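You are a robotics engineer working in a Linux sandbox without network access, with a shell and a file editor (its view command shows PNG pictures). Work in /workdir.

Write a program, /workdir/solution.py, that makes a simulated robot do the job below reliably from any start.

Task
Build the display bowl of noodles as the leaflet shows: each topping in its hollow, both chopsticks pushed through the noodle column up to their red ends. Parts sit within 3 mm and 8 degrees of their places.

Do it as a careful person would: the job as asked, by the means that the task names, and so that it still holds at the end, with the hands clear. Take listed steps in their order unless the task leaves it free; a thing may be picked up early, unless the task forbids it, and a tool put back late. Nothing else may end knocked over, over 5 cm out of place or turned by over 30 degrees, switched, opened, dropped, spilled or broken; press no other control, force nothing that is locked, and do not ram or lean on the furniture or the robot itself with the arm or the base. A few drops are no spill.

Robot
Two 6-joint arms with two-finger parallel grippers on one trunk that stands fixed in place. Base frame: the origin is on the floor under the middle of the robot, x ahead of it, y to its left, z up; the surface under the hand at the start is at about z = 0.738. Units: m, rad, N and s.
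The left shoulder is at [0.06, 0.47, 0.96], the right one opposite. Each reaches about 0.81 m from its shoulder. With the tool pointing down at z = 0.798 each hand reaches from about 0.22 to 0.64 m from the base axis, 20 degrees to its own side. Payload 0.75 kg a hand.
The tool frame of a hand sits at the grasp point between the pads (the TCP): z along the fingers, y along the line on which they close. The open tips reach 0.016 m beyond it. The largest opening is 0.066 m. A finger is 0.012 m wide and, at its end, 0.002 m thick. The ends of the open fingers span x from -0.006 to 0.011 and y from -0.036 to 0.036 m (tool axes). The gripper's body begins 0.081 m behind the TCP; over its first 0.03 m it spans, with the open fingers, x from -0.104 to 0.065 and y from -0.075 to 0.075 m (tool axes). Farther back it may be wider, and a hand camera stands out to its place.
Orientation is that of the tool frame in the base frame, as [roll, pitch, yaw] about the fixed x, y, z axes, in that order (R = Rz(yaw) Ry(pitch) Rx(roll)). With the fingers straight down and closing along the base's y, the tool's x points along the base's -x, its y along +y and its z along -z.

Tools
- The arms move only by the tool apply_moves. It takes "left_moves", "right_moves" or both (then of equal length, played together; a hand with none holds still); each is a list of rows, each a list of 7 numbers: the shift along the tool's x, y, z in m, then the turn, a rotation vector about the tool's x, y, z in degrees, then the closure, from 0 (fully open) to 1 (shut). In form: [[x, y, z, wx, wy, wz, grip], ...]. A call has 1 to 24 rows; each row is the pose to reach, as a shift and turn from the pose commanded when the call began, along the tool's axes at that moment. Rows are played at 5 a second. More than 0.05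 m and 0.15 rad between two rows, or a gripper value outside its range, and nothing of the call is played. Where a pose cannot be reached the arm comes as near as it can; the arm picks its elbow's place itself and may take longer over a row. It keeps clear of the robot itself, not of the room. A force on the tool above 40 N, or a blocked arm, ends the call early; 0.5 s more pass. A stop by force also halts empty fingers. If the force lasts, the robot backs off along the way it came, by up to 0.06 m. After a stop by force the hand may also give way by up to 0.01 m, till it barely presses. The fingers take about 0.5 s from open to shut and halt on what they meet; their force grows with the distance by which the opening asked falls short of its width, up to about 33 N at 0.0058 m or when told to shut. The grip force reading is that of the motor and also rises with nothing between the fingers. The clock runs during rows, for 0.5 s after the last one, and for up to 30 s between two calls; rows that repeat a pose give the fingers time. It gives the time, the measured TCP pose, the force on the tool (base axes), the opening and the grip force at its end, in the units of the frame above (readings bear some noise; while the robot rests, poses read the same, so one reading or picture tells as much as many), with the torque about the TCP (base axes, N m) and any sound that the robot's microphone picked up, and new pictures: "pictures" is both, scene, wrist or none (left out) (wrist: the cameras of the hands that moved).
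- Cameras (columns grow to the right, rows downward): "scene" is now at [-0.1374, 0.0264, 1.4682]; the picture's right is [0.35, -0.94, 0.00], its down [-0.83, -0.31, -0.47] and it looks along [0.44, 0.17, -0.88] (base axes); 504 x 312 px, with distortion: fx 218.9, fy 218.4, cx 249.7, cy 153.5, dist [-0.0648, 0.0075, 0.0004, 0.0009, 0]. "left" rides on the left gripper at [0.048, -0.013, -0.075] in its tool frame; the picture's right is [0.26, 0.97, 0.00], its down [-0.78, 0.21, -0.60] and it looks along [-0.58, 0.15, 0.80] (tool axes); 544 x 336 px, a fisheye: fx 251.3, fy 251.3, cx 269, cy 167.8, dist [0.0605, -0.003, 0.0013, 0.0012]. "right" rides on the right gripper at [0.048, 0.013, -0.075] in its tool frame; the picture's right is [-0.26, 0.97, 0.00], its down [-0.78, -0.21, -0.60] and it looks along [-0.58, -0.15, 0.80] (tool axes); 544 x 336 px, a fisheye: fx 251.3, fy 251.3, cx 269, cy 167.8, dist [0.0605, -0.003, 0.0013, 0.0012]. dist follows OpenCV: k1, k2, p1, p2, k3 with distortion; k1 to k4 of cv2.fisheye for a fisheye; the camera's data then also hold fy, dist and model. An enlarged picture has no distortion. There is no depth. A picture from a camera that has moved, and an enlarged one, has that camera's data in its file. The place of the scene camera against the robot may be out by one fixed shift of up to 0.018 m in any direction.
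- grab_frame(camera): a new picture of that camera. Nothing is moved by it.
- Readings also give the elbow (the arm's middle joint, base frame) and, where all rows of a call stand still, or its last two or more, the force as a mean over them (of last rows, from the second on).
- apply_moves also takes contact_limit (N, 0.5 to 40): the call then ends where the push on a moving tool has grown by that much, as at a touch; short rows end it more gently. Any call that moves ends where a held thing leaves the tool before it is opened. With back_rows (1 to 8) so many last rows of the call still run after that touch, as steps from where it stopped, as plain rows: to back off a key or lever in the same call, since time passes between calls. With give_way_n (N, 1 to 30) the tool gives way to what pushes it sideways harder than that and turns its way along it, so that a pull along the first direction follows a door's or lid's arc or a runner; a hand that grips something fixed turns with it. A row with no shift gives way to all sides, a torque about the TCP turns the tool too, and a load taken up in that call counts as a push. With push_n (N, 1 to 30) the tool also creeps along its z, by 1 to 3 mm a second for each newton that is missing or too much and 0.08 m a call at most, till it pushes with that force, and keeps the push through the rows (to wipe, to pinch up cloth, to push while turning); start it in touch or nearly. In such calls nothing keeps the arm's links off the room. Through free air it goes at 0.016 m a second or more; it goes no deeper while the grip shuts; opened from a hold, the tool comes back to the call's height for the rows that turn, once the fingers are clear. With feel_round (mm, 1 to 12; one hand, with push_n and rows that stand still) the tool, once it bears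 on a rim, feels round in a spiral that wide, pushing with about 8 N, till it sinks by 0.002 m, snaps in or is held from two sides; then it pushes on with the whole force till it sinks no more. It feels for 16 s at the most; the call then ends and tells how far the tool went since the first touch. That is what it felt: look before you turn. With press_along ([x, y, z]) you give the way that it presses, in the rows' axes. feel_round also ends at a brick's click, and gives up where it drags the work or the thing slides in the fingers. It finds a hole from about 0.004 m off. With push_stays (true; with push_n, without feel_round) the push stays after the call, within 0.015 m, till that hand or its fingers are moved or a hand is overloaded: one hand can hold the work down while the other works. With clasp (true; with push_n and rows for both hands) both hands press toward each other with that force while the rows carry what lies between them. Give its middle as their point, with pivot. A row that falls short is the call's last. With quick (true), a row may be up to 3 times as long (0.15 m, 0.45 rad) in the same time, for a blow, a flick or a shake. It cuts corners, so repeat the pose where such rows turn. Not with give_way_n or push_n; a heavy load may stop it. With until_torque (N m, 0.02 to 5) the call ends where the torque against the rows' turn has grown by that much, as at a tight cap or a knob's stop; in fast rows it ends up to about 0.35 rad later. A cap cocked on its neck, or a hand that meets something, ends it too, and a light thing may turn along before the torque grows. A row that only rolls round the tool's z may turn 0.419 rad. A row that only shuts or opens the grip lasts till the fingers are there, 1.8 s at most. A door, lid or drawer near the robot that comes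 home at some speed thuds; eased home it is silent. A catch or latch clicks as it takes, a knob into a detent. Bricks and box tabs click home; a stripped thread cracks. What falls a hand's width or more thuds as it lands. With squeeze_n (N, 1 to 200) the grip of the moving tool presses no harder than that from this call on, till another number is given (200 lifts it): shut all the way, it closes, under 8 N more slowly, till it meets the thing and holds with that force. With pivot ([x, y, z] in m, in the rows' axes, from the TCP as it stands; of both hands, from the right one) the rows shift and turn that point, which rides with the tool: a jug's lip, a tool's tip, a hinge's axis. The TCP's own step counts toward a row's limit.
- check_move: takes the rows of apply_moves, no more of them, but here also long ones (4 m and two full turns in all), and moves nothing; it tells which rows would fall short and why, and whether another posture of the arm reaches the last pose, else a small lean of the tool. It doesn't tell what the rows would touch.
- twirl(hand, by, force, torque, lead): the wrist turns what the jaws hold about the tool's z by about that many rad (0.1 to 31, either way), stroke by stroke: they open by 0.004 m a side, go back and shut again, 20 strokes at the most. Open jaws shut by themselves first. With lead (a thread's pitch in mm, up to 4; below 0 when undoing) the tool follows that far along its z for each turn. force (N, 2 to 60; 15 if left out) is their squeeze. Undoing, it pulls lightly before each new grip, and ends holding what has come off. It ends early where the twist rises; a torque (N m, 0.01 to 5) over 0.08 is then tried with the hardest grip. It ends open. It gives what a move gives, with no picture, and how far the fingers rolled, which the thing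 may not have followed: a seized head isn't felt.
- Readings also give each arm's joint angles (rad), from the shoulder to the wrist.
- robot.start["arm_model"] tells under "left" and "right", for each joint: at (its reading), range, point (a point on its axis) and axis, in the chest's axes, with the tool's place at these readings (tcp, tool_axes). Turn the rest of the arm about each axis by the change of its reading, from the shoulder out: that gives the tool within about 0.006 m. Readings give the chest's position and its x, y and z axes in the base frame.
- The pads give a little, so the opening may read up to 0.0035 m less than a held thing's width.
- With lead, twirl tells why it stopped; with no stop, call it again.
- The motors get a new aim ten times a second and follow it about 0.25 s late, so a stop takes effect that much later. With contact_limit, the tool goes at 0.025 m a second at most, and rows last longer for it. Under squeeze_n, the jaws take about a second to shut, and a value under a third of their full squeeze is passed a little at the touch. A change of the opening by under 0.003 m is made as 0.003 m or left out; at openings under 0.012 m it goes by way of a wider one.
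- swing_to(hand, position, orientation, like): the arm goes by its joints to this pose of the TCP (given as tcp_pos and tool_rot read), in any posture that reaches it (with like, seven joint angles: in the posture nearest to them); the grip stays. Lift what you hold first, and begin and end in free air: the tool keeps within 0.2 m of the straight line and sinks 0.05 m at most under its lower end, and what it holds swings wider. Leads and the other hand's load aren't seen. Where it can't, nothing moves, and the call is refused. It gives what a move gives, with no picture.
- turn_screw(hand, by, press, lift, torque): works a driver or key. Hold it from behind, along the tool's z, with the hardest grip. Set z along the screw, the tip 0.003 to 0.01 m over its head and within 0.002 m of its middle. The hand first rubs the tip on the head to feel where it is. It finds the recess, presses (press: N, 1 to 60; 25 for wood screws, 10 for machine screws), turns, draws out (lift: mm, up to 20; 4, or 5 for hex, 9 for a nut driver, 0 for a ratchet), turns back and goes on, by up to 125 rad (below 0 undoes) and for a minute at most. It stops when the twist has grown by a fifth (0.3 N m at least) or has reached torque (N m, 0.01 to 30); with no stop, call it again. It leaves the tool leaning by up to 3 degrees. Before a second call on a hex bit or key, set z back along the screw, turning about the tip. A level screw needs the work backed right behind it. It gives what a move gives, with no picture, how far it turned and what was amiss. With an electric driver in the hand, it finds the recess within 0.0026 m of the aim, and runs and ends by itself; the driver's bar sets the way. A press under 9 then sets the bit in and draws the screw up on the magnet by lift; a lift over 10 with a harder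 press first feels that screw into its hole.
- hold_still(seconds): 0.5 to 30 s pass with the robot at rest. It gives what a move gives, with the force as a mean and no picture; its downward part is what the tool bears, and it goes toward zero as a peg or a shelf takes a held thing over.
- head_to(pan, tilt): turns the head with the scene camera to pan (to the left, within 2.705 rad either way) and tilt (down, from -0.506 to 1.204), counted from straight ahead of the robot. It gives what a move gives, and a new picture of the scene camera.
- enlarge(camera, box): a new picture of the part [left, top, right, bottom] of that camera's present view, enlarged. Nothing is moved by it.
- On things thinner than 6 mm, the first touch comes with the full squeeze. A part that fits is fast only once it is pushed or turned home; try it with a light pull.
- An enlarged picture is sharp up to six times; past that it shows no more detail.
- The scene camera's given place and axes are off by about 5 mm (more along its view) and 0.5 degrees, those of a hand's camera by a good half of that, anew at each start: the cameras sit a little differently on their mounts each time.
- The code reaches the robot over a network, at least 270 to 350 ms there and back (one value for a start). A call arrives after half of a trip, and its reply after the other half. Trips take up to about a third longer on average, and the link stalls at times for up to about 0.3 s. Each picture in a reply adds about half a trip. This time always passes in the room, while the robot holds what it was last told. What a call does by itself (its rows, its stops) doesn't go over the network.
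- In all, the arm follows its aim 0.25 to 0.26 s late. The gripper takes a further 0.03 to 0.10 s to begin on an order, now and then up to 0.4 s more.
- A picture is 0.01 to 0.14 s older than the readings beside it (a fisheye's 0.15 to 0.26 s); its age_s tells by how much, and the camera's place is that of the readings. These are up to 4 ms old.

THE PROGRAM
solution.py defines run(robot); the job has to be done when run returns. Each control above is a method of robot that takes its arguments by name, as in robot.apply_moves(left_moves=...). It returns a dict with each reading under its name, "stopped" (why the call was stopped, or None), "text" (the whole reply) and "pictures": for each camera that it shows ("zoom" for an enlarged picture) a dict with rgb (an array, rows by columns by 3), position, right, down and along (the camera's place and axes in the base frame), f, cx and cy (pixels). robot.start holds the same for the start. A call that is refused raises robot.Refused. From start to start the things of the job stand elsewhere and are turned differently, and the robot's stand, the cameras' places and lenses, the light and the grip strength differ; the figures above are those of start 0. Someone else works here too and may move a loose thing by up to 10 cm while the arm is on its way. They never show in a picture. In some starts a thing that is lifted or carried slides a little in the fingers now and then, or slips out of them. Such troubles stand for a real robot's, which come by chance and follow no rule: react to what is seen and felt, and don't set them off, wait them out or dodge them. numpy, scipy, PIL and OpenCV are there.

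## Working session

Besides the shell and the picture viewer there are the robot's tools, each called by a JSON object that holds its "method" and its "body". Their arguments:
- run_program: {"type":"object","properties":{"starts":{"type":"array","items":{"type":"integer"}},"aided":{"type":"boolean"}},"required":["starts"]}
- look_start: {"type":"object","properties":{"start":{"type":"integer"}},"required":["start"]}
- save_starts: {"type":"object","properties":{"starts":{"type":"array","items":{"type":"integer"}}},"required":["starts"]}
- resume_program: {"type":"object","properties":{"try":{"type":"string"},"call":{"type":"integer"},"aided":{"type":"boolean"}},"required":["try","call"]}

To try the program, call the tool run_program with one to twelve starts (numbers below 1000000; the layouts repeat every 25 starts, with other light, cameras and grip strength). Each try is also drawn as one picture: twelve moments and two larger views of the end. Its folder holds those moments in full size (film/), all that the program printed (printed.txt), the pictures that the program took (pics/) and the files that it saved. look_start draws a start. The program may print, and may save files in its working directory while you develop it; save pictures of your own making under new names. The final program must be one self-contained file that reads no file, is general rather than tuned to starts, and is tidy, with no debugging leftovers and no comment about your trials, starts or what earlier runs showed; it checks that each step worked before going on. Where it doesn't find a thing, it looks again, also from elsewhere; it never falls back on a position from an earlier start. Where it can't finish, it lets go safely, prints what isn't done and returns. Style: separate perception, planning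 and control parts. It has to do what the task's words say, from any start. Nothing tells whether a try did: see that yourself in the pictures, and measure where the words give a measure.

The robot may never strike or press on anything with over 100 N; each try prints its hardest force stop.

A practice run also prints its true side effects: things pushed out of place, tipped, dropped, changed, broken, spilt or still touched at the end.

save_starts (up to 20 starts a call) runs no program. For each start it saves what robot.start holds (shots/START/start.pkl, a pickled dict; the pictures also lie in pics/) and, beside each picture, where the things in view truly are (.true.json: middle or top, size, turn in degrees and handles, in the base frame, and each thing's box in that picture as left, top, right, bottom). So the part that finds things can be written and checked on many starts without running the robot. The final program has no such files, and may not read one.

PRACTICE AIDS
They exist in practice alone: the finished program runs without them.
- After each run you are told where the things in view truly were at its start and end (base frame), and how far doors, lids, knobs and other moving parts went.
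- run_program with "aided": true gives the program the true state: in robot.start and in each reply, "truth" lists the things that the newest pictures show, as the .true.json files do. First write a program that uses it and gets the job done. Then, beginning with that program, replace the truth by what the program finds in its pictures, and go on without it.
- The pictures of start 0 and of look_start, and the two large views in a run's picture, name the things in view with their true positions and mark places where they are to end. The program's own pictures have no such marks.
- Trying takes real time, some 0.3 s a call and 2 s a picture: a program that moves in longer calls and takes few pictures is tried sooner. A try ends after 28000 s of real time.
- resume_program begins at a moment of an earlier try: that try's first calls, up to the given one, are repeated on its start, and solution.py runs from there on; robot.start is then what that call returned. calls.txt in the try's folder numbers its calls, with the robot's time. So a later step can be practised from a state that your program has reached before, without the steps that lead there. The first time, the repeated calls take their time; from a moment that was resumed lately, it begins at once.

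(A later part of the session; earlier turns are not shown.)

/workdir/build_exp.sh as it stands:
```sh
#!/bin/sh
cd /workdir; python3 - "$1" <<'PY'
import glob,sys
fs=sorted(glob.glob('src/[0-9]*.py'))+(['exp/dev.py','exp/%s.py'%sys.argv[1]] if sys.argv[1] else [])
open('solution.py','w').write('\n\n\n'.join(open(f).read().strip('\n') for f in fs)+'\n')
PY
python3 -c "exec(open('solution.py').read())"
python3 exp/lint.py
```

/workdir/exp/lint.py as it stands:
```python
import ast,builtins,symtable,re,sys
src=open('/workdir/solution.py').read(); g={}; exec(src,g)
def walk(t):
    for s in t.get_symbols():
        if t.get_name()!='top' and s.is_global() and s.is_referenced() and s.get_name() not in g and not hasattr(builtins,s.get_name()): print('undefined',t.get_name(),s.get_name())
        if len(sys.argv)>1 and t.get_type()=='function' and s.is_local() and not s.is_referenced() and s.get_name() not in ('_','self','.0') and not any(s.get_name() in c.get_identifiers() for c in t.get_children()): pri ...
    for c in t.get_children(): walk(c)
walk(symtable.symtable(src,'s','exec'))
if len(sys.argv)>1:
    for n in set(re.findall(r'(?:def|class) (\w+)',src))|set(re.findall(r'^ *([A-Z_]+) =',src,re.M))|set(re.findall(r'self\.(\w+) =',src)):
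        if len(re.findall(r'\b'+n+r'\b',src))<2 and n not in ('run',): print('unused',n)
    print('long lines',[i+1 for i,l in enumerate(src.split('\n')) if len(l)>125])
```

```bash
cd /workdir && cat src/55_hands.py src/60_job.py src/90_run.py
```

```text
# ======================================================================================
# Control: both hands, guided by their cameras
# ======================================================================================

STILL_BOWL_ERROR = [0.6 * MM] * 3 + [0.2 * DEG] * 3
BOWL_ERROR = [2 * MM, 2 * MM, 0.6 * MM, 0.2 * DEG, 0.2 * DEG, 1 * DEG]
PART_ERROR = [2 * MM, 2 * MM, 2 * MM, 1.5 * DEG, 1.5 * DEG, 1e3]


class Hands:
    """Takes, puts down and seats parts, and keeps the scene and the arms' models up to date."""

    def __init__(self, robot):
        self.arms = {side: Arm(robot, side) for side in SIDES}
        self.models = {side: arm.model for side, arm in self.arms.items()}
        self.eyes = {side: HandEye(robot, arm) for side, arm in self.arms.items()}
        self.head = Head(robot)
        self.scene = self.head.first_look()
        self.calibration = Calibration(self.models, self.head.pose[:3, 3])
        self.side = SIDES[0]
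        self.held = self.origin = None

    @property
    def arm(self):
        return self.arms[self.side]

    @property
    def eye(self):
        return self.eyes[self.side]

    @property
    def part(self):
        """The pose of the held part."""
        return self.arm.tool @ self.held.pose

    def carrying(self, pose):
        """The tool's pose at which the held part has a pose."""
        return pose @ inverse(self.held.pose)

    def use(self, side):
        """Goes on with a hand, once the other one is out of the way."""
        if side != self.side:
            self.park()
        self.side = side

    def park(self):
        if not self.arm.parked:
            self.travel(park_pose(self.side), 25 * MM)
            self.arm.parked = True

    def travel(self, goal, margin=14 * MM):
        """Takes the hand over all obstacles to a goal."""
        arm, size = self.arm, round(self.arm.opening / MM)
        points = [hand_points(self.side, size), fingertip_points(size)[::5]]
        if self.held is not None:
            points.append(moved(self.held.pose, self.held.kind.shape.skin))
        arm.follow(travel_path(arm.model, arm.joints, goal, table_relief(self.scene, margin), np.vstack(points), margin))

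    def calibrate(self, side):
        """Looks at the bowl from several sides to learn an arm's errors."""
        self.use(side)
        self.calibration.forget(side)
        eye, scene, bowl = self.eye, self.scene, self.scene.bowl
        fingers_found, sightings = False, 0
        for goal in varied_viewpoints(self.arm.model, table_relief(scene, 35 * MM), bowl[:3, 3], 8):
            self.travel(goal, 45 * MM)
            fingers_found = fingers_found or eye.find_fingers()
            view = eye.look(moved(bowl, at_height(ring(NOODLE_RADIUS), 0)))
            fit = eye.find_bowl(view, self.head.noodles, scene, 25 * MM if sightings else 45 * MM)
            if fit is not None:
                self.sight(view, fit.pose, bowl, STILL_BOWL_ERROR)
                sightings += 1
            if fingers_found and sightings >= 4:
                break
        else:
            raise Trouble(f'the {side} camera does not show the bowl and the fingers')
        self.park()
        self.head.find_bowl(scene)
        if apart(bowl, scene.bowl, NOODLE_RADIUS) > 2 * MM:
            raise Trouble('the bowl has moved')

    def sight(self, view, seen, known, error):
        """Lets a sighting improve the arm's model; gives what was seen as the new model has it."""
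        sighting = self.eye.sighting(view, seen, known, error)
        self.calibration.add(sighting)
        view.pose = self.arm.model.camera(sighting.joints)
        return view.pose @ sighting.in_camera

    def look_over(self, target):
        """Brings the hand that sees a target best to where it does; tells whether a hand can."""
        relief = table_relief(self.scene, 25 * MM)
        views = [(costs[0], side, tools[0]) for side in SIDES
                 for tools, costs in [viewpoints(self.models[side], relief, target, 60 * MM)] if len(tools)]
        if views:
            _, side, tool = min(views, key=lambda each: each[0])
            self.use(side)
            self.arm.open_to(FULL_OPENING)
            self.travel(tool, 30 * MM)
        return bool(views)

    def inspect(self, target):
        """Looks from near what lies on the table around a target."""
        scene = self.scene
        if self.look_over(target):
            view = self.eye.look(target + at_height(ring(0.13), 0))
            with suppress(Trouble):
                update_scene(scene, TableMap(view, scene.table, scene.top, scene.solids()), from_near=True)

    def approach(self, transfer):
        """Brings a hand over a part and finds exactly where the part stands."""
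        self.use(transfer.side)
        thing = transfer.thing
        self.arm.open_to(transfer.opening)
        self.travel(shifted(thing.pose @ transfer.hold.tool, UP * thing.kind.hover))
        view = self.eye.look(bounds(thing.kind.shape, thing.pose, 14 * MM))
        fit = self.eye.find_standing(view, thing, self.scene, 16 * MM)
        if fit.support < 0.5:
            self.scene.loose.remove(thing)
            self.scene.mistaken.append(thing)
            raise Trouble(f'the {thing.kind.name} is not where it was')
        seen = self.sight(view, fit.pose, thing.pose, PART_ERROR)
        thing.pose = flat_pose(*seen[:2, 3], (seen[2, 3] + thing.pose[2, 3]) / 2, yaw_of(seen))

    def pick(self, transfer):
        """Takes hold of the part that the hand is over."""
        arm, thing = self.arm, transfer.thing
        grasp = thing.pose @ transfer.hold.tool
        above = shifted(grasp, UP * (thing.kind.hover - 12 * MM))
        arm.open_to(transfer.opening)
        if length(turn_vector(grasp @ inverse(arm.tool))) > 15 * DEG:
            self.travel(above)
        arm.settle(above, PAD, 2 * MM, 15 * MM)
        arm.line([grasp], 0.3)
        if length(moved(arm.tool, PAD) - moved(grasp, PAD)) > 6 * MM:
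            raise Trouble(f'the fingers met something at the {thing.kind.name}')
        arm.settle(grasp, PAD, 1.2 * MM, 1.5 * MM, 3)
        short = (inverse(grasp) @ arm.tool)[:3, 3] * [1, 0, 1]
        arm.shut()
        if abs(arm.opening - transfer.hold.width + 1 * MM) > min(3 * MM, transfer.hold.width / 2):
            raise Trouble(f'the fingers did not get the {thing.kind.name}')
        self.scene.loose.remove(thing)
        self.held, self.origin = Thing(thing.kind, inverse(transfer.hold.tool @ pose_of(short))), thing.pose

    def look_at_held(self, *around):
        """A view of the part in the fingers, and of some points around it."""
        kind = self.held.kind
        near = np.minimum(kind.shape.corners, [kind.grip_at[0] + 50 * MM, np.inf, kind.grip_at[1] + 12 * MM])
        return self.eye.look(np.vstack([moved(self.part, box_corners(near.min(0) - 5 * MM, near.max(0) + 5 * MM)), *around]))

    def find_held(self, views):
        """Notes how the part sits in the fingers."""
        part = Thing(self.held.kind, self.part)
        fit = self.eye.find_held(views, part.kind, part.pose, 4 * MM, self.scene.screen(part))
        if fit.support < 0.35:
            raise Trouble(f'the {part.kind.name} does not show in the fingers')
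        self.held.pose = inverse(self.arm.tool) @ fit.pose

    def bowl_in(self, view, things):
        """The bowl's pose as a view of the hand's camera, or else a wider one, shows it past some things."""
        fit = self.eye.find_bowl(view, self.head.noodles, self.scene, 3.5 * MM, things, True)
        if fit is None:
            view = self.eye.look(moved(self.scene.bowl, at_height(ring(NOODLE_RADIUS), 0)))
        for reach in (3.5 * MM, 10 * MM, 30 * MM):
            fit = fit or self.eye.find_bowl(view, self.head.noodles, self.scene, reach, things, True)
        if fit is None:
            raise Trouble('the bowl is not where it was')
        return fit.pose

    def surface_around(self, pose):
        return np.r_[pose[:2, 3], self.scene.bowl[2, 3]] + at_height(ring(55 * MM), 0)

    def let_go(self):
        """Opens the fingers and lifts them clear; gives the part as it was left."""
        arm, kind = self.arm, self.held.kind
        arm.relax()
        thing, self.held = Thing(kind, self.part), None
        arm.open_to(release_opening(arm.opening + 1 * MM))
        arm.line([shifted(arm.tool, UP * (kind.hover - 5 * MM))])
        return thing

    def put_down(self, goal):
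        self.travel(self.carrying(shifted(goal, UP * 20 * MM)))
        with suppress(Trouble):
            self.find_held([self.look_at_held()])
        self.arm.settle(self.carrying(shifted(goal, UP * 16 * MM)), self.held.pose[:3, 3], 1 * MM, 3 * MM, 3)
        self.arm.line([self.carrying(shifted(goal, UP * z * MM)) for z in (6, -3)], 0.2, False)
        thing = self.let_go()
        thing.pose = shifted(goal, (thing.pose - goal)[:3, 3] * [1, 1, 0])
        self.scene.loose.append(thing)

    def free(self):
        """Puts back what the hand still holds, and parks it with its fingers open."""
        arm = self.arm
        arm.relax()
        if self.held and arm.opening > 1.5 * MM:
            with suppress(Trouble):
                self.put_down(self.origin)
        self.held = None
        if arm.grip == 1:
            arm.open_to(release_opening(arm.opening + 4 * MM))
        self.park()

    def look_at_hollow(self, seat):
        """Finds the held part and the bowl under it; gives the pose of the hollow's mouth."""
        scene = self.scene
        view = self.look_at_held(self.surface_around(self.part))
        self.find_held([view])
        bowl = self.bowl_in(view, [Thing(seat.kind, self.part)])
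        if apart(bowl, scene.bowl, NOODLE_RADIUS) < 3 * MM:
            bowl = self.sight(view, bowl, scene.bowl, BOWL_ERROR)
        else:
            scene.move_bowl(bowl)
        return replace(scene, bowl=bowl).host_of(seat) @ seat.mouth

    def enter(self, seat, mouth, attempt):
        """Tries to work the held part into a hollow's mouth; tells whether it sank."""
        arm = self.arm
        outward = unit((mouth[:3, 3] - SHOULDER[self.side]) * [1, 1, 0]) @ mouth[:3, :3]
        first, *others = [self.carrying(mouth @ pose) for pose in entry_poses(seat, outward, attempt)]
        arm.line([first], 0.3)
        arm.settle(first, self.held.pose[:3, 3], 0.8 * MM, 1.5 * MM, 3)
        arm.press(others)
        return (inverse(mouth) @ self.part)[2, 3] < (-3.8 if attempt < 2 else -3) * MM

    def insert(self, seat, goal):
        """Puts the held part into its hollow, and lets go."""
        arm = self.arm
        turned = inverse(self.scene.host_of(seat) @ seat.home) @ goal
        self.travel(self.carrying(shifted(goal, UP * (seat.depth + 22 * MM))))
        for attempt in range(8):
            mouth = self.look_at_hollow(seat) @ turned
            if self.enter(seat, mouth, attempt):
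                break
            arm.line([shifted(arm.tool, UP * 12 * MM)])
        else:
            raise Trouble(f'the {seat.kind.name} does not go in')
        if seat.depth > 6 * MM:
            arm.line([self.carrying(mouth @ pose_of(-UP * (seat.depth + 5 * MM)))], 0.1, False)
        self.let_go()
        self.confirm(seat, self.scene.host_of(seat) @ seat.home @ turned)

    def look_in_bowl(self, thing):
        """A view of a thing in the bowl, with the camera placed by the noodles that it shows."""
        view = self.eye.look(np.vstack([bounds(thing.kind.shape, thing.pose, 5 * MM), self.surface_around(thing.pose)]))
        view.pose = self.scene.bowl @ inverse(self.bowl_in(view, [])) @ view.pose
        return view

    def confirm(self, seat, home):
        """Looks from two sides whether a part sits in its hollow; notes how it sits or else where it lies."""
        scene, arm = self.scene, self.arm
        thing = Thing(seat.kind, home)
        scene.seated.pop(seat, None)
        scene.loose.append(thing)
        views = [self.look_in_bowl(thing)]
        self.travel(second_viewpoint(arm.model, table_relief(scene, 10 * MM), arm.tool, thing.middle), 8 * MM)
        views.append(self.look_in_bowl(thing))
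        fit = find_seated(views, seat, home, scene.screen(thing)).unless(find_askew(views, thing, scene.screen(thing)))
        thing.pose = fit.pose
        if fit.support < 0.45 or not seat.holds(inverse(home) @ fit.pose):
            raise Trouble(f'the {seat.kind.name} does not sit in its hollow')
        scene.loose.remove(thing)
        scene.seated[seat] = inverse(scene.bowl) @ fit.pose

    def watch_column(self, seat):
        """The head's view of the column and a chopstick, and the column's pose in it."""
        arm, scene = self.arm, self.scene
        sticks = [Thing(CHOPSTICK, self.part)] if self.held else []
        points = [bounds(COLUMN.shape, scene.host_of(seat), 8 * MM), bounds(CHOPSTICK.shape, scene.host_of(seat) @ seat.home, 12 * MM)]
        view = self.head.look(np.vstack(points), [(solid, arm.tool) for solid in fingers(arm.opening) + hand_body(self.side)])
        if not self.head.track_bowl(view, scene, scene.bowl, 15 * MM, sticks):
            raise Trouble('the bowl is not where it was')
        scene.seated[SOCKET] = inverse(scene.bowl) @ find_column(view, scene, sticks)
        return view, scene.host_of(seat)

    def look_at_hole(self, seat):
        """Finds the held chopstick and its hole, which the fingers hide from the hand's camera but not from the head.

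        Gives the column's home and its pose, both as the hand has them.
        """
        near = self.look_at_held()
        bowl = self.bowl_in(near, [Thing(CHOPSTICK, self.part)])
        far, column = self.watch_column(seat)
        change = bowl @ inverse(self.scene.bowl)
        far.pose = change @ far.pose
        self.find_held([near, far])
        return bowl @ SOCKET.home, change @ column

    def feed(self, seat):
        """Works the held chopstick into its hole and on through it, with a look after each step."""
        arm, deepest, stalls = self.arm, -np.inf, 0
        while stalls < 9:
            home, column = self.look_at_hole(seat)
            depth = seat.depth_of(inverse(column) @ self.part)
            if depth > seat.depth - 0.8 * MM:
                return
            deepest, stalls = max(depth, deepest), (stalls + 1) * (depth < deepest + 2 * MM)
            if depth < 1.5 * MM:
                for pose, slack in zip(probing_poses(seat, inverse(home) @ column, stalls), (2 * MM, 1 * MM)):
                    arm.line([self.carrying(home @ pose)], 0.2)
                    arm.settle(self.carrying(home @ pose), moved(self.held.pose, seat.lead), 1.2 * slack, slack)
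            else:
                arm.line([self.carrying(home @ pose) for pose in threading_poses(seat, depth, stalls)], 0.12, False)
        raise Trouble('the chopstick does not go in')

    def thread(self, seat):
        """Pushes the held chopstick through the column and lets go, unless the hole would not bear it."""
        column = self.scene.host_of(seat)
        if not is_threaded(seat, column, self.part):
            self.travel(self.carrying(column @ seat.at(-25 * MM)))
            self.arm.line([self.carrying(column @ seat.at(-8 * MM))], 0.3)
        try:
            self.feed(seat)
        except Trouble:
            if seat.depth_of(inverse(self.scene.host_of(seat)) @ self.part) < 25 * MM:
                self.arm.line([self.carrying(self.part @ pose_of(seat.way * 40 * MM))], 0.12, False)
                raise
        self.let_go()
        self.park()
        self.confirm_threaded(seat)

    def confirm_threaded(self, seat):
        """Looks whether a chopstick is in up to its red end; notes how it sits or else where it lies."""
        scene = self.scene
        view, column = self.watch_column(seat)
        scene.seated.pop(seat, None)
        fit = find_threaded(view, scene, column @ seat.home)
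        if fit.support < 0.45:
            raise Trouble('the chopstick is not in the column')
        if seat.depth_of(inverse(column) @ fit.pose) < seat.depth - 1.3 * MM:
            scene.loose.append(Thing(CHOPSTICK, fit.pose))
            raise Trouble('the chopstick is not in up to its red end')
        scene.seated[seat] = inverse(scene.bowl) @ fit.pose

    def check_seats(self):
        """Looks whether the parts still sit in their places: with the head, and in doubt with a hand."""
        scene = self.scene
        self.park()
        view, doubtful = self.head.find_bowl(scene), []
        for seat in [seat for seat in SEATS if seat in scene.seated]:
            if seat.kind is CHOPSTICK:
                self.confirm_threaded(seat)
            elif not shows_seated(view, scene, seat):
                doubtful.append(seat)
        for seat in doubtful:
            home = scene.host_of(seat) @ seat.home
            if self.look_over(moved(home, seat.kind.shape.middle)):
                self.confirm(seat, home @ seat.turn_of(inverse(home) @ scene.bowl @ scene.seated[seat]))

    def drag(self, stroke):
        """Takes the bowl by its rim and draws it along a stroke."""
        self.use(stroke.side)
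        arm, tools = self.arm, stroke.poses @ stroke.tool
        arm.open_to(RIM_OPENING)
        self.travel(shifted(tools[0], UP * 35 * MM))
        arm.line([tools[0]], 0.3)
        if not arm.settle(tools[0], PAD, 2.5 * MM, 2 * MM, 3):
            raise Trouble('the fingers met something at the rim')
        arm.shut()
        if abs(arm.opening - RIM_WIDTH) > 5 * MM:
            raise Trouble('the fingers did not get the rim')
        self.scene.move_bowl(stroke.poses[-1])
        arm.line(tools[1:], 0.45, False)
        arm.relax()
        arm.open_to(RIM_OPENING)
        arm.line([shifted(arm.tool, UP * 35 * MM)])
# ======================================================================================
# The job
# ======================================================================================

class Job:
    """Goes through the leaflet's steps, and sorts out what goes wrong on the way."""
    PATIENCE = 6

    def __init__(self, robot):
        self.hands = Hands(robot)
        self.scene = self.hands.scene
        self.in_doubt = True
        self.bowl_brought_to = None

    def planner(self):
        return Planner(self.scene, self.hands.models)

    def open_seats(self, kinds=KINDS):
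        return [seat for seat in SEATS if seat.kind in kinds and seat not in self.scene.seated]

    def build(self):
        for side in SIDES:
            self.persist(self.hands.calibrate, side)
        self.persist(self.search, KINDS)
        for _ in range(2 * len(SEATS)):
            if self.persist(self.advance):
                return
        raise Trouble('the parts do not stay in their places')

    def persist(self, action, *arguments):
        """Tries an action until it works, and takes stock after each trouble."""
        for left in reversed(range(self.PATIENCE)):
            try:
                if self.in_doubt:
                    self.take_stock()
                return action(*arguments)
            except Trouble as trouble:
                if not left:
                    raise
                print(f'Looking again: {trouble}.')
                self.in_doubt = True

    def take_stock(self):
        self.hands.free()
        self.hands.head.survey(self.scene)
        self.in_doubt = False

    def advance(self):
        """Seats one more part or, with none left, checks them all; tells whether the job is done."""
        if not self.open_seats():
            self.hands.check_seats()
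            return True
        if self.bowl_brought_to is None or apart(self.scene.bowl, self.bowl_brought_to, NOODLE_RADIUS) > 25 * MM:
            self.bring_bowl()
            self.bowl_brought_to = self.scene.bowl
        seat = self.next_seat()
        if seat is SOCKET:
            self.hands.check_seats()
        self.fill(seat)
        return False

    def search(self, kinds):
        """Looks with the hands where the head could not see, while things of some kinds are missing."""
        scene = self.scene
        while any(scene.missing(kind) > 0 for kind in kinds) and len(scene.unseen):
            near = length(scene.unseen[:, None] - scene.unseen) < 70 * MM
            near = near[(near @ np.where(inside_by(scene.top, scene.unseen) > 0, 1, 0.3)).argmax()]
            target, scene.unseen = scene.unseen[near].mean(0), scene.unseen[~near]
            self.hands.inspect(target)

    def bring_bowl(self):
        """Clears the way, and draws the bowl to where both hands reach all its hollows."""
        scene, hands = self.scene, self.hands
        goal = bowl_goal(scene)
        if bowl_misses(scene.bowl, goal) < 1:
            return
        scene.bowl_way = list(np.linspace(scene.bowl[:2, 3], goal, 5))
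        for thing in in_bowls_way(scene, goal):
            ways = self.planner().transfers(thing, [])
            if ways:
                self.move(ways[0], [])
        scene.bowl_way = []
        for _ in range(8):
            stroke = next_stroke(scene, hands.models, goal) if bowl_misses(scene.bowl, goal) > 1 else None
            if stroke is None:
                break
            hands.drag(stroke)
            hands.park()
            hands.head.find_bowl(scene)

    def best_transfer(self, planner, seat):
        """The best way to fill a seat; a part that lies astray in the bowl is taken first."""
        ways = [way for thing in self.scene.loose if thing.kind is seat.kind for way in planner.transfers(thing, [seat])[:1]]
        return min(ways, key=lambda way: (way.thing not in self.scene.strays(), way.cost), default=None)

    def next_seat(self):
        """The seat of the first unfinished step that is hardest to fill, or the lower hole of the column."""
        seats, planner = next(filter(None, map(self.open_seats, STEPS))), self.planner()
        if len(seats) == 1 or seats[0].kind is CHOPSTICK:
            return seats[0]
        return max(seats, key=lambda seat: getattr(self.best_transfer(planner, seat), 'cost', -1))

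    def fill(self, seat):
        for _ in range(4):
            self.search([seat.kind])
            transfer = self.best_transfer(self.planner(), seat)
            if transfer is None:
                raise Trouble(f'no hand can bring a {seat.kind.name} to its place')
            self.move(transfer, [seat])
            if seat in self.scene.seated:
                return
        raise Trouble(f'no hold of the {seat.kind.name} suits its place')

    def move(self, transfer, seats):
        """Carries out a transfer, which is planned anew once the hand has seen the part from near."""
        hands = self.hands
        hands.approach(transfer)
        ways = self.planner().transfers(transfer.thing, seats, [transfer.side])
        if not ways:
            raise Trouble(f'the {transfer.thing.kind.name} cannot be taken as it lies')
        here = inverse(hands.arm.tool) @ transfer.thing.pose
        transfer = min(ways, key=lambda way: way.cost + length(turn_vector(here @ way.hold.tool)))
        hands.pick(transfer)
        if transfer.seat is None:
            hands.put_down(transfer.goal)
        elif transfer.seat.kind is CHOPSTICK:
            hands.thread(transfer.seat)
        else:
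            hands.insert(transfer.seat, transfer.goal)
def run(robot):
    job = None
    try:
        job = Job(robot)
        job.build()
        print('Done: all parts sit in their places.')
    except (Trouble, robot.Refused) as trouble:
        left = ', '.join(seat.kind.name for seat in (job.open_seats() if job else SEATS))
        print(f'Stopped: {trouble}.')
        print(f'Not done: {left or "the last check"}.')
    finally:
        if job:
            with suppress(Trouble):
                job.hands.free()
```

```bash
cd /workdir && ./build_exp.sh x4 && cat exp/dev.py exp/x4.py
```

```text
import pickle, time, traceback, os
np.set_printoptions(precision=2, suppress=True, linewidth=170)
U6 = np.r_[[1e3] * 3, [1 / DEG] * 3]
ALL = {k.name: k for k in KINDS + (RACK, REST, LEAFLET)}


class Rec:
    def __init__(s, robot):
        s.r = robot; s.start = robot.start; s.Refused = robot.Refused; s.log = []; s.real = {}; s.n = 0; s.t = 0; s.truth = robot.start.get('truth', [])
    def __getattr__(s, n):
        def f(**k):
            s.n += 1; t0 = time.time(); r = getattr(s.r, n)(**k); e = s.real.setdefault(n + k.get('camera', ''), [0, 0]); e[0] += 1; e[1] += time.time() - t0; s.t = r.get('time', s.t)
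            if r.get('truth'): s.truth = r['truth']
            s.log.append((s.n, n, k, {a: b for a, b in r.items() if a not in ('pictures',)})); return r
        return f
    def save(s): pickle.dump(s.log, open('log.pkl', 'wb'))


class Pk(pickle.Pickler):
    def persistent_id(s, o):
        if isinstance(o, Kind): return ('kind', o.name)
        if isinstance(o, Seat): return ('seat', SEATS.index(o))
        if isinstance(o, Rec): return ('robot', 0)
        if isinstance(o, type) and o.__module__ == Kind.__module__: return ('class', o.__name__)


def dump(o, path):
    with open(path, 'wb') as f: Pk(f).dump(o)


def undump(path, robot=None):
    class Un(pickle.Unpickler):
        def persistent_load(s, p): return {'kind': lambda: ALL[p[1]], 'seat': lambda: SEATS[p[1]], 'robot': lambda: robot, 'class': lambda: globals()[p[1]]}[p[0]]()
    return Un(open(path, 'rb')).load()


REC = [None]
def snap(job, *more):
    dump((REC[0].n, job, more), f'snap{REC[0].n}.pkl')


def drawn(view, items, name):
    im = np.ascontiguousarray(view.rgb[..., ::-1]).clip(0, 255).astype(np.uint8)
    for shape, pose in items:
        for p in view.project(moved(pose, shown_points(view, shape, pose, 200 if shape is not BOWL else 600)[0])):
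            cv2.circle(im, (int(round(p[0])), int(round(p[1]))), 1, (255, 255, 0), -1)
    cv2.imwrite(f'v{REC[0].n:04d}_{name}.jpg', im)


def spy(cls, name, after):
    old = getattr(cls, name)
    def new(self, *a, **k):
        r = old(self, *a, **k); after(r, self, *a, **k); return r
    setattr(cls, name, new)


def _light(view):
    v = View.__new__(View); v.__dict__.update(view.__dict__); v._smooth = {}; v._edges = {}; return v


def say(*a): print(f'[{REC[0].n}]', *a)
def keep(name, *o): dump(o, f'd{REC[0].n:04d}_{name}.pkl')
def r1(v): return '(' + ' '.join(f'{x:.1f}' for x in v) + ')'
def _standing(r, eye, view, thing, scene, reach):
    say(f'  standing {thing.kind.name} {r.support:.2f}', r1(step_between(thing.pose, r.pose) * U6)); drawn(view, [(thing.kind.shape, r.pose)], 'stand')
    keep('stand', _light(view), thing, scene, reach)
def _held(r, eye, views, kind, pose, reach, hidden=None):
    say(f'  held {r.support:.2f}', r1(step_between(pose, r.pose) * U6), 'sd', r1(np.sqrt(np.diag(r.spread)) * U6))
    for k, view in enumerate(views): drawn(view, [(kind.shape, r.pose)], f'held{k}')
    keep('held', [_light(v) for v in views], kind, pose, reach, eye.arm.tool)
def _bowl(r, eye, view, noodles, scene, reach, held=(), level=False):
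    say('  bowl', r and (r.support, r1(step_between(scene.bowl, r.pose) * U6)))
    if not r or r.support < 20: drawn(view, [(BOWL, r.pose if r else scene.bowl)], 'bowl'); keep('bowl', _light(view), scene, reach, held)
_fs, _fa = find_seated, find_askew
def find_seated(views, seat, home, hidden):
    r = _fs(views, seat, home, hidden); say(f'  seated {seat.kind.name} {r.support:.2f}', r1(step_between(home, r.pose) * U6))
    for k, view in enumerate(views): drawn(view, [(seat.kind.shape, r.pose)], f'seated{k}')
    keep('seated', [_light(v) for v in views], seat, home); return r
def find_askew(views, thing, hidden):
    r = _fa(views, thing, hidden); say(f'  askew {r.support:.2f}', r1(step_between(thing.pose, r.pose) * U6)); return r
spy(HandEye, 'find_standing', _standing); spy(HandEye, 'find_held', _held); spy(HandEye, 'find_bowl', _bowl)
spy(HandEye, 'find_fingers', lambda r, eye: say('  fingers', r, eye.arm.model.mount[:3, 3] * 1e3))
spy(Head, 'find_bowl', lambda r, h, sc, *a: say('  head bowl', sc.bowl[:2, 3] * 1e3, round(yaw_of(sc.bowl) / DEG, 1)))
spy(Hands, 'pick', lambda r, h, t: say('  picked', t.thing.kind.name, f'w {h.arm.opening * 1e3:.1f} cost {t.cost:.1f} pitch {np.arcsin(t.hold.tool[2, 0]) / DEG:.0f}', t.seat and SEATS.index(t.seat)))
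spy(Hands, 'enter', lambda r, h, seat, mouth, k: say('  enter', k, r, r1(step_between(mouth, h.part) * U6), h.arm.reply[h.side + '_force']))
def _hole(r, h, s):
    home, column = r; m = inverse(column @ s.mouth) @ h.part; d = s.depth_of(inverse(column) @ h.part); p = np.array([-s.depth + max(d - .018, 0), 0, 0])
    say(f'  HOLE depth {d * 1e3:.1f} off', r1(moved(m, p)[1:] * 1e3), 'angles', r1(turn_vector(m) / DEG), 'lag', r1(step_between(h.arm.model.tool(h.arm.wish) @ h.held.pose, h.part) * U6))
spy(Hands, 'look_at_hole', _hole)
def _watch(r, h, s):
    say('  column', r1(h.scene.bowl[:2, 3] * 1e3), r1(step_between(h.scene.bowl @ SOCKET.home, r[1]) * U6), h.arm.reply[h.side + '_force'])
    drawn(r[0], [(COLUMN.shape, r[1])] + ([(CHOPSTICK.shape, h.part)] if h.held else []), 'column'); keep('column', _light(r[0]), h.scene, h.held and h.part)
spy(Hands, 'watch_column', _watch)
_ft = find_threaded
def find_threaded(view, scene, home):
    r = _ft(view, scene, home); say(f'  threaded {r.support:.2f}', r1(step_between(home, r.pose) * U6)); drawn(view, [(CHOPSTICK.shape, r.pose)], 'threaded'); return r
spy(Arm, 'play', lambda r, arm, *a, **k: r and say('  CUT', r))
_update = update_scene
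def update_scene(scene, chart, **k):
    keep('chart', _light(chart.view), scene); _update(scene, chart, **k); say('  missing', [k.name for k in TONES if scene.missing(k)], len(scene.unseen))
    drawn(chart.view, [(t.kind.shape, t.pose) for t in scene.loose], 'chart')


def before(cls, name, first):
    old = getattr(cls, name)
    def new(self, *a, **k):
        first(self, *a, **k); return old(self, *a, **k)
    setattr(cls, name, new)


def _move(job, t, seats):
    say('MOVE', t.thing.kind.name, t.side, r1(t.thing.pose[:2, 3] * 1e3), [SEATS.index(s) for s in seats], f't={REC[0].t}'); snap(job, t, seats)
before(Job, 'move', _move)
before(Job, 'take_stock', lambda job: snap(job))
before(Hands, 'inspect', lambda h, t: say('INSPECT', t))
before(Hands, 'drag', lambda h, s: say('DRAG', s.side, s.poses[-1][:2, 3] * 1e3, round(yaw_of(s.poses[-1]) / DEG, 1)))
before(Hands, 'let_go', lambda h: say('  let go', r1((inverse(h.scene.bowl) @ h.part)[:3, 3] * 1e3), h.arm.reply[h.side + '_force']))


final_run = run
def run(robot):
    import sys, contextlib
    REC[0] = r = Rec(robot); t0 = time.time()
    with open('trace.txt', 'w') as f, contextlib.redirect_stdout(f):
        try: experiment(r)
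        except Exception: traceback.print_exc(-3, file=f, chain=False)
        finally: r.save(); print('real', {k: (v[0], round(v[1])) for k, v in r.real.items()}, 'cpu', round(time.process_time()))
    print(''.join([l[:110].rstrip() + '; ' for l in open('trace.txt') if l.startswith(('Looking', 'Stopped', 'Traceback', 'Not done', 'Done'))][-6:]), f'calls {r.n} t {r.t} real {time.time() - t0:.0f}')
def experiment(robot):
    final_run(robot)
```

{"method": "run_program", "body": {"starts": [5]}}

```text
start 5: the program ran to its end; ended at 168 s after 66 calls; force stops 0; side effects: none; picture: runs/023_start5/film.png
truly, at the start (base frame, m): red display bowl middle [0.469, -0.035, 0.778], turned -98.0 degrees; plastic pork slice middle [0.27, 0.151, 0.744], turned 79.0 degrees; plastic pork slice middle [0.414, 0.45, 0.744], turned 25.0 degrees; plastic pork slice middle [0.368, 0.259, 0.744], turned 129.0 degrees; plastic egg half middle [0.257, 0.084, 0.745], turned -171.0 degrees; plastic egg half middle [0.578, 0.338, 0.745], turned -80.0 degrees; plastic fish cake middle [0.621, 0.133, 0.744], turned -101.0 degrees; plastic fish cake middle [0.639, 0.257, 0.744], turned -87.0 degrees; plastic mushroom middle [0.374, 0.178, 0.746], turned 162.0 degrees; plastic sweetcorn heap middle [0.364, -0.374, 0.744], turned -163.0 degrees; plastic butter cube middle [0.281, -0.401, 0.744], turned 58.0 degrees; plastic spring onion heap middle [0.29, -0.215, 0.744], turned -110.0 degrees; plastic bamboo shoot middle [0.223, -0.214, 0.744], turned 135.0 degrees; plastic bamboo shoot middle [0.235, -0.327, 0.744], turned -43.0 degrees; plastic seaweed sheet middle [0.464, 0.191, 0.774], turned -110.0 degrees; plastic seaweed sheet middle [0.492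, 0.266, 0.774], turned -110.0 degrees
truly, at the end (base frame, m): red display bowl middle [0.469, -0.035, 0.778], turned -98.0 degrees; plastic pork slice middle [0.27, 0.151, 0.744], turned 79.0 degrees; plastic pork slice middle [0.414, 0.45, 0.744], turned 25.0 degrees; plastic pork slice middle [0.368, 0.259, 0.744], turned 129.0 degrees; plastic egg half middle [0.257, 0.084, 0.745], turned -171.0 degrees; plastic egg half middle [0.578, 0.338, 0.745], turned -80.0 degrees; plastic fish cake middle [0.621, 0.133, 0.744], turned -101.0 degrees; plastic fish cake middle [0.639, 0.257, 0.744], turned -87.0 degrees; plastic mushroom middle [0.374, 0.178, 0.746], turned 162.0 degrees; plastic sweetcorn heap middle [0.364, -0.374, 0.744], turned -163.0 degrees; plastic butter cube middle [0.281, -0.401, 0.744], turned 58.0 degrees; plastic spring onion heap middle [0.29, -0.215, 0.744], turned -110.0 degrees; plastic bamboo shoot middle [0.223, -0.214, 0.744], turned 135.0 degrees; plastic bamboo shoot middle [0.235, -0.327, 0.744], turned -43.0 degrees; plastic seaweed sheet middle [0.464, 0.191, 0.774], turned -110.0 degrees; plastic seaweed sheet middle [0.492, 0.266, 0.774], turned -110.0 degrees
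Traceback (most recent call last):;  calls 66 t 167.5 real 192
```

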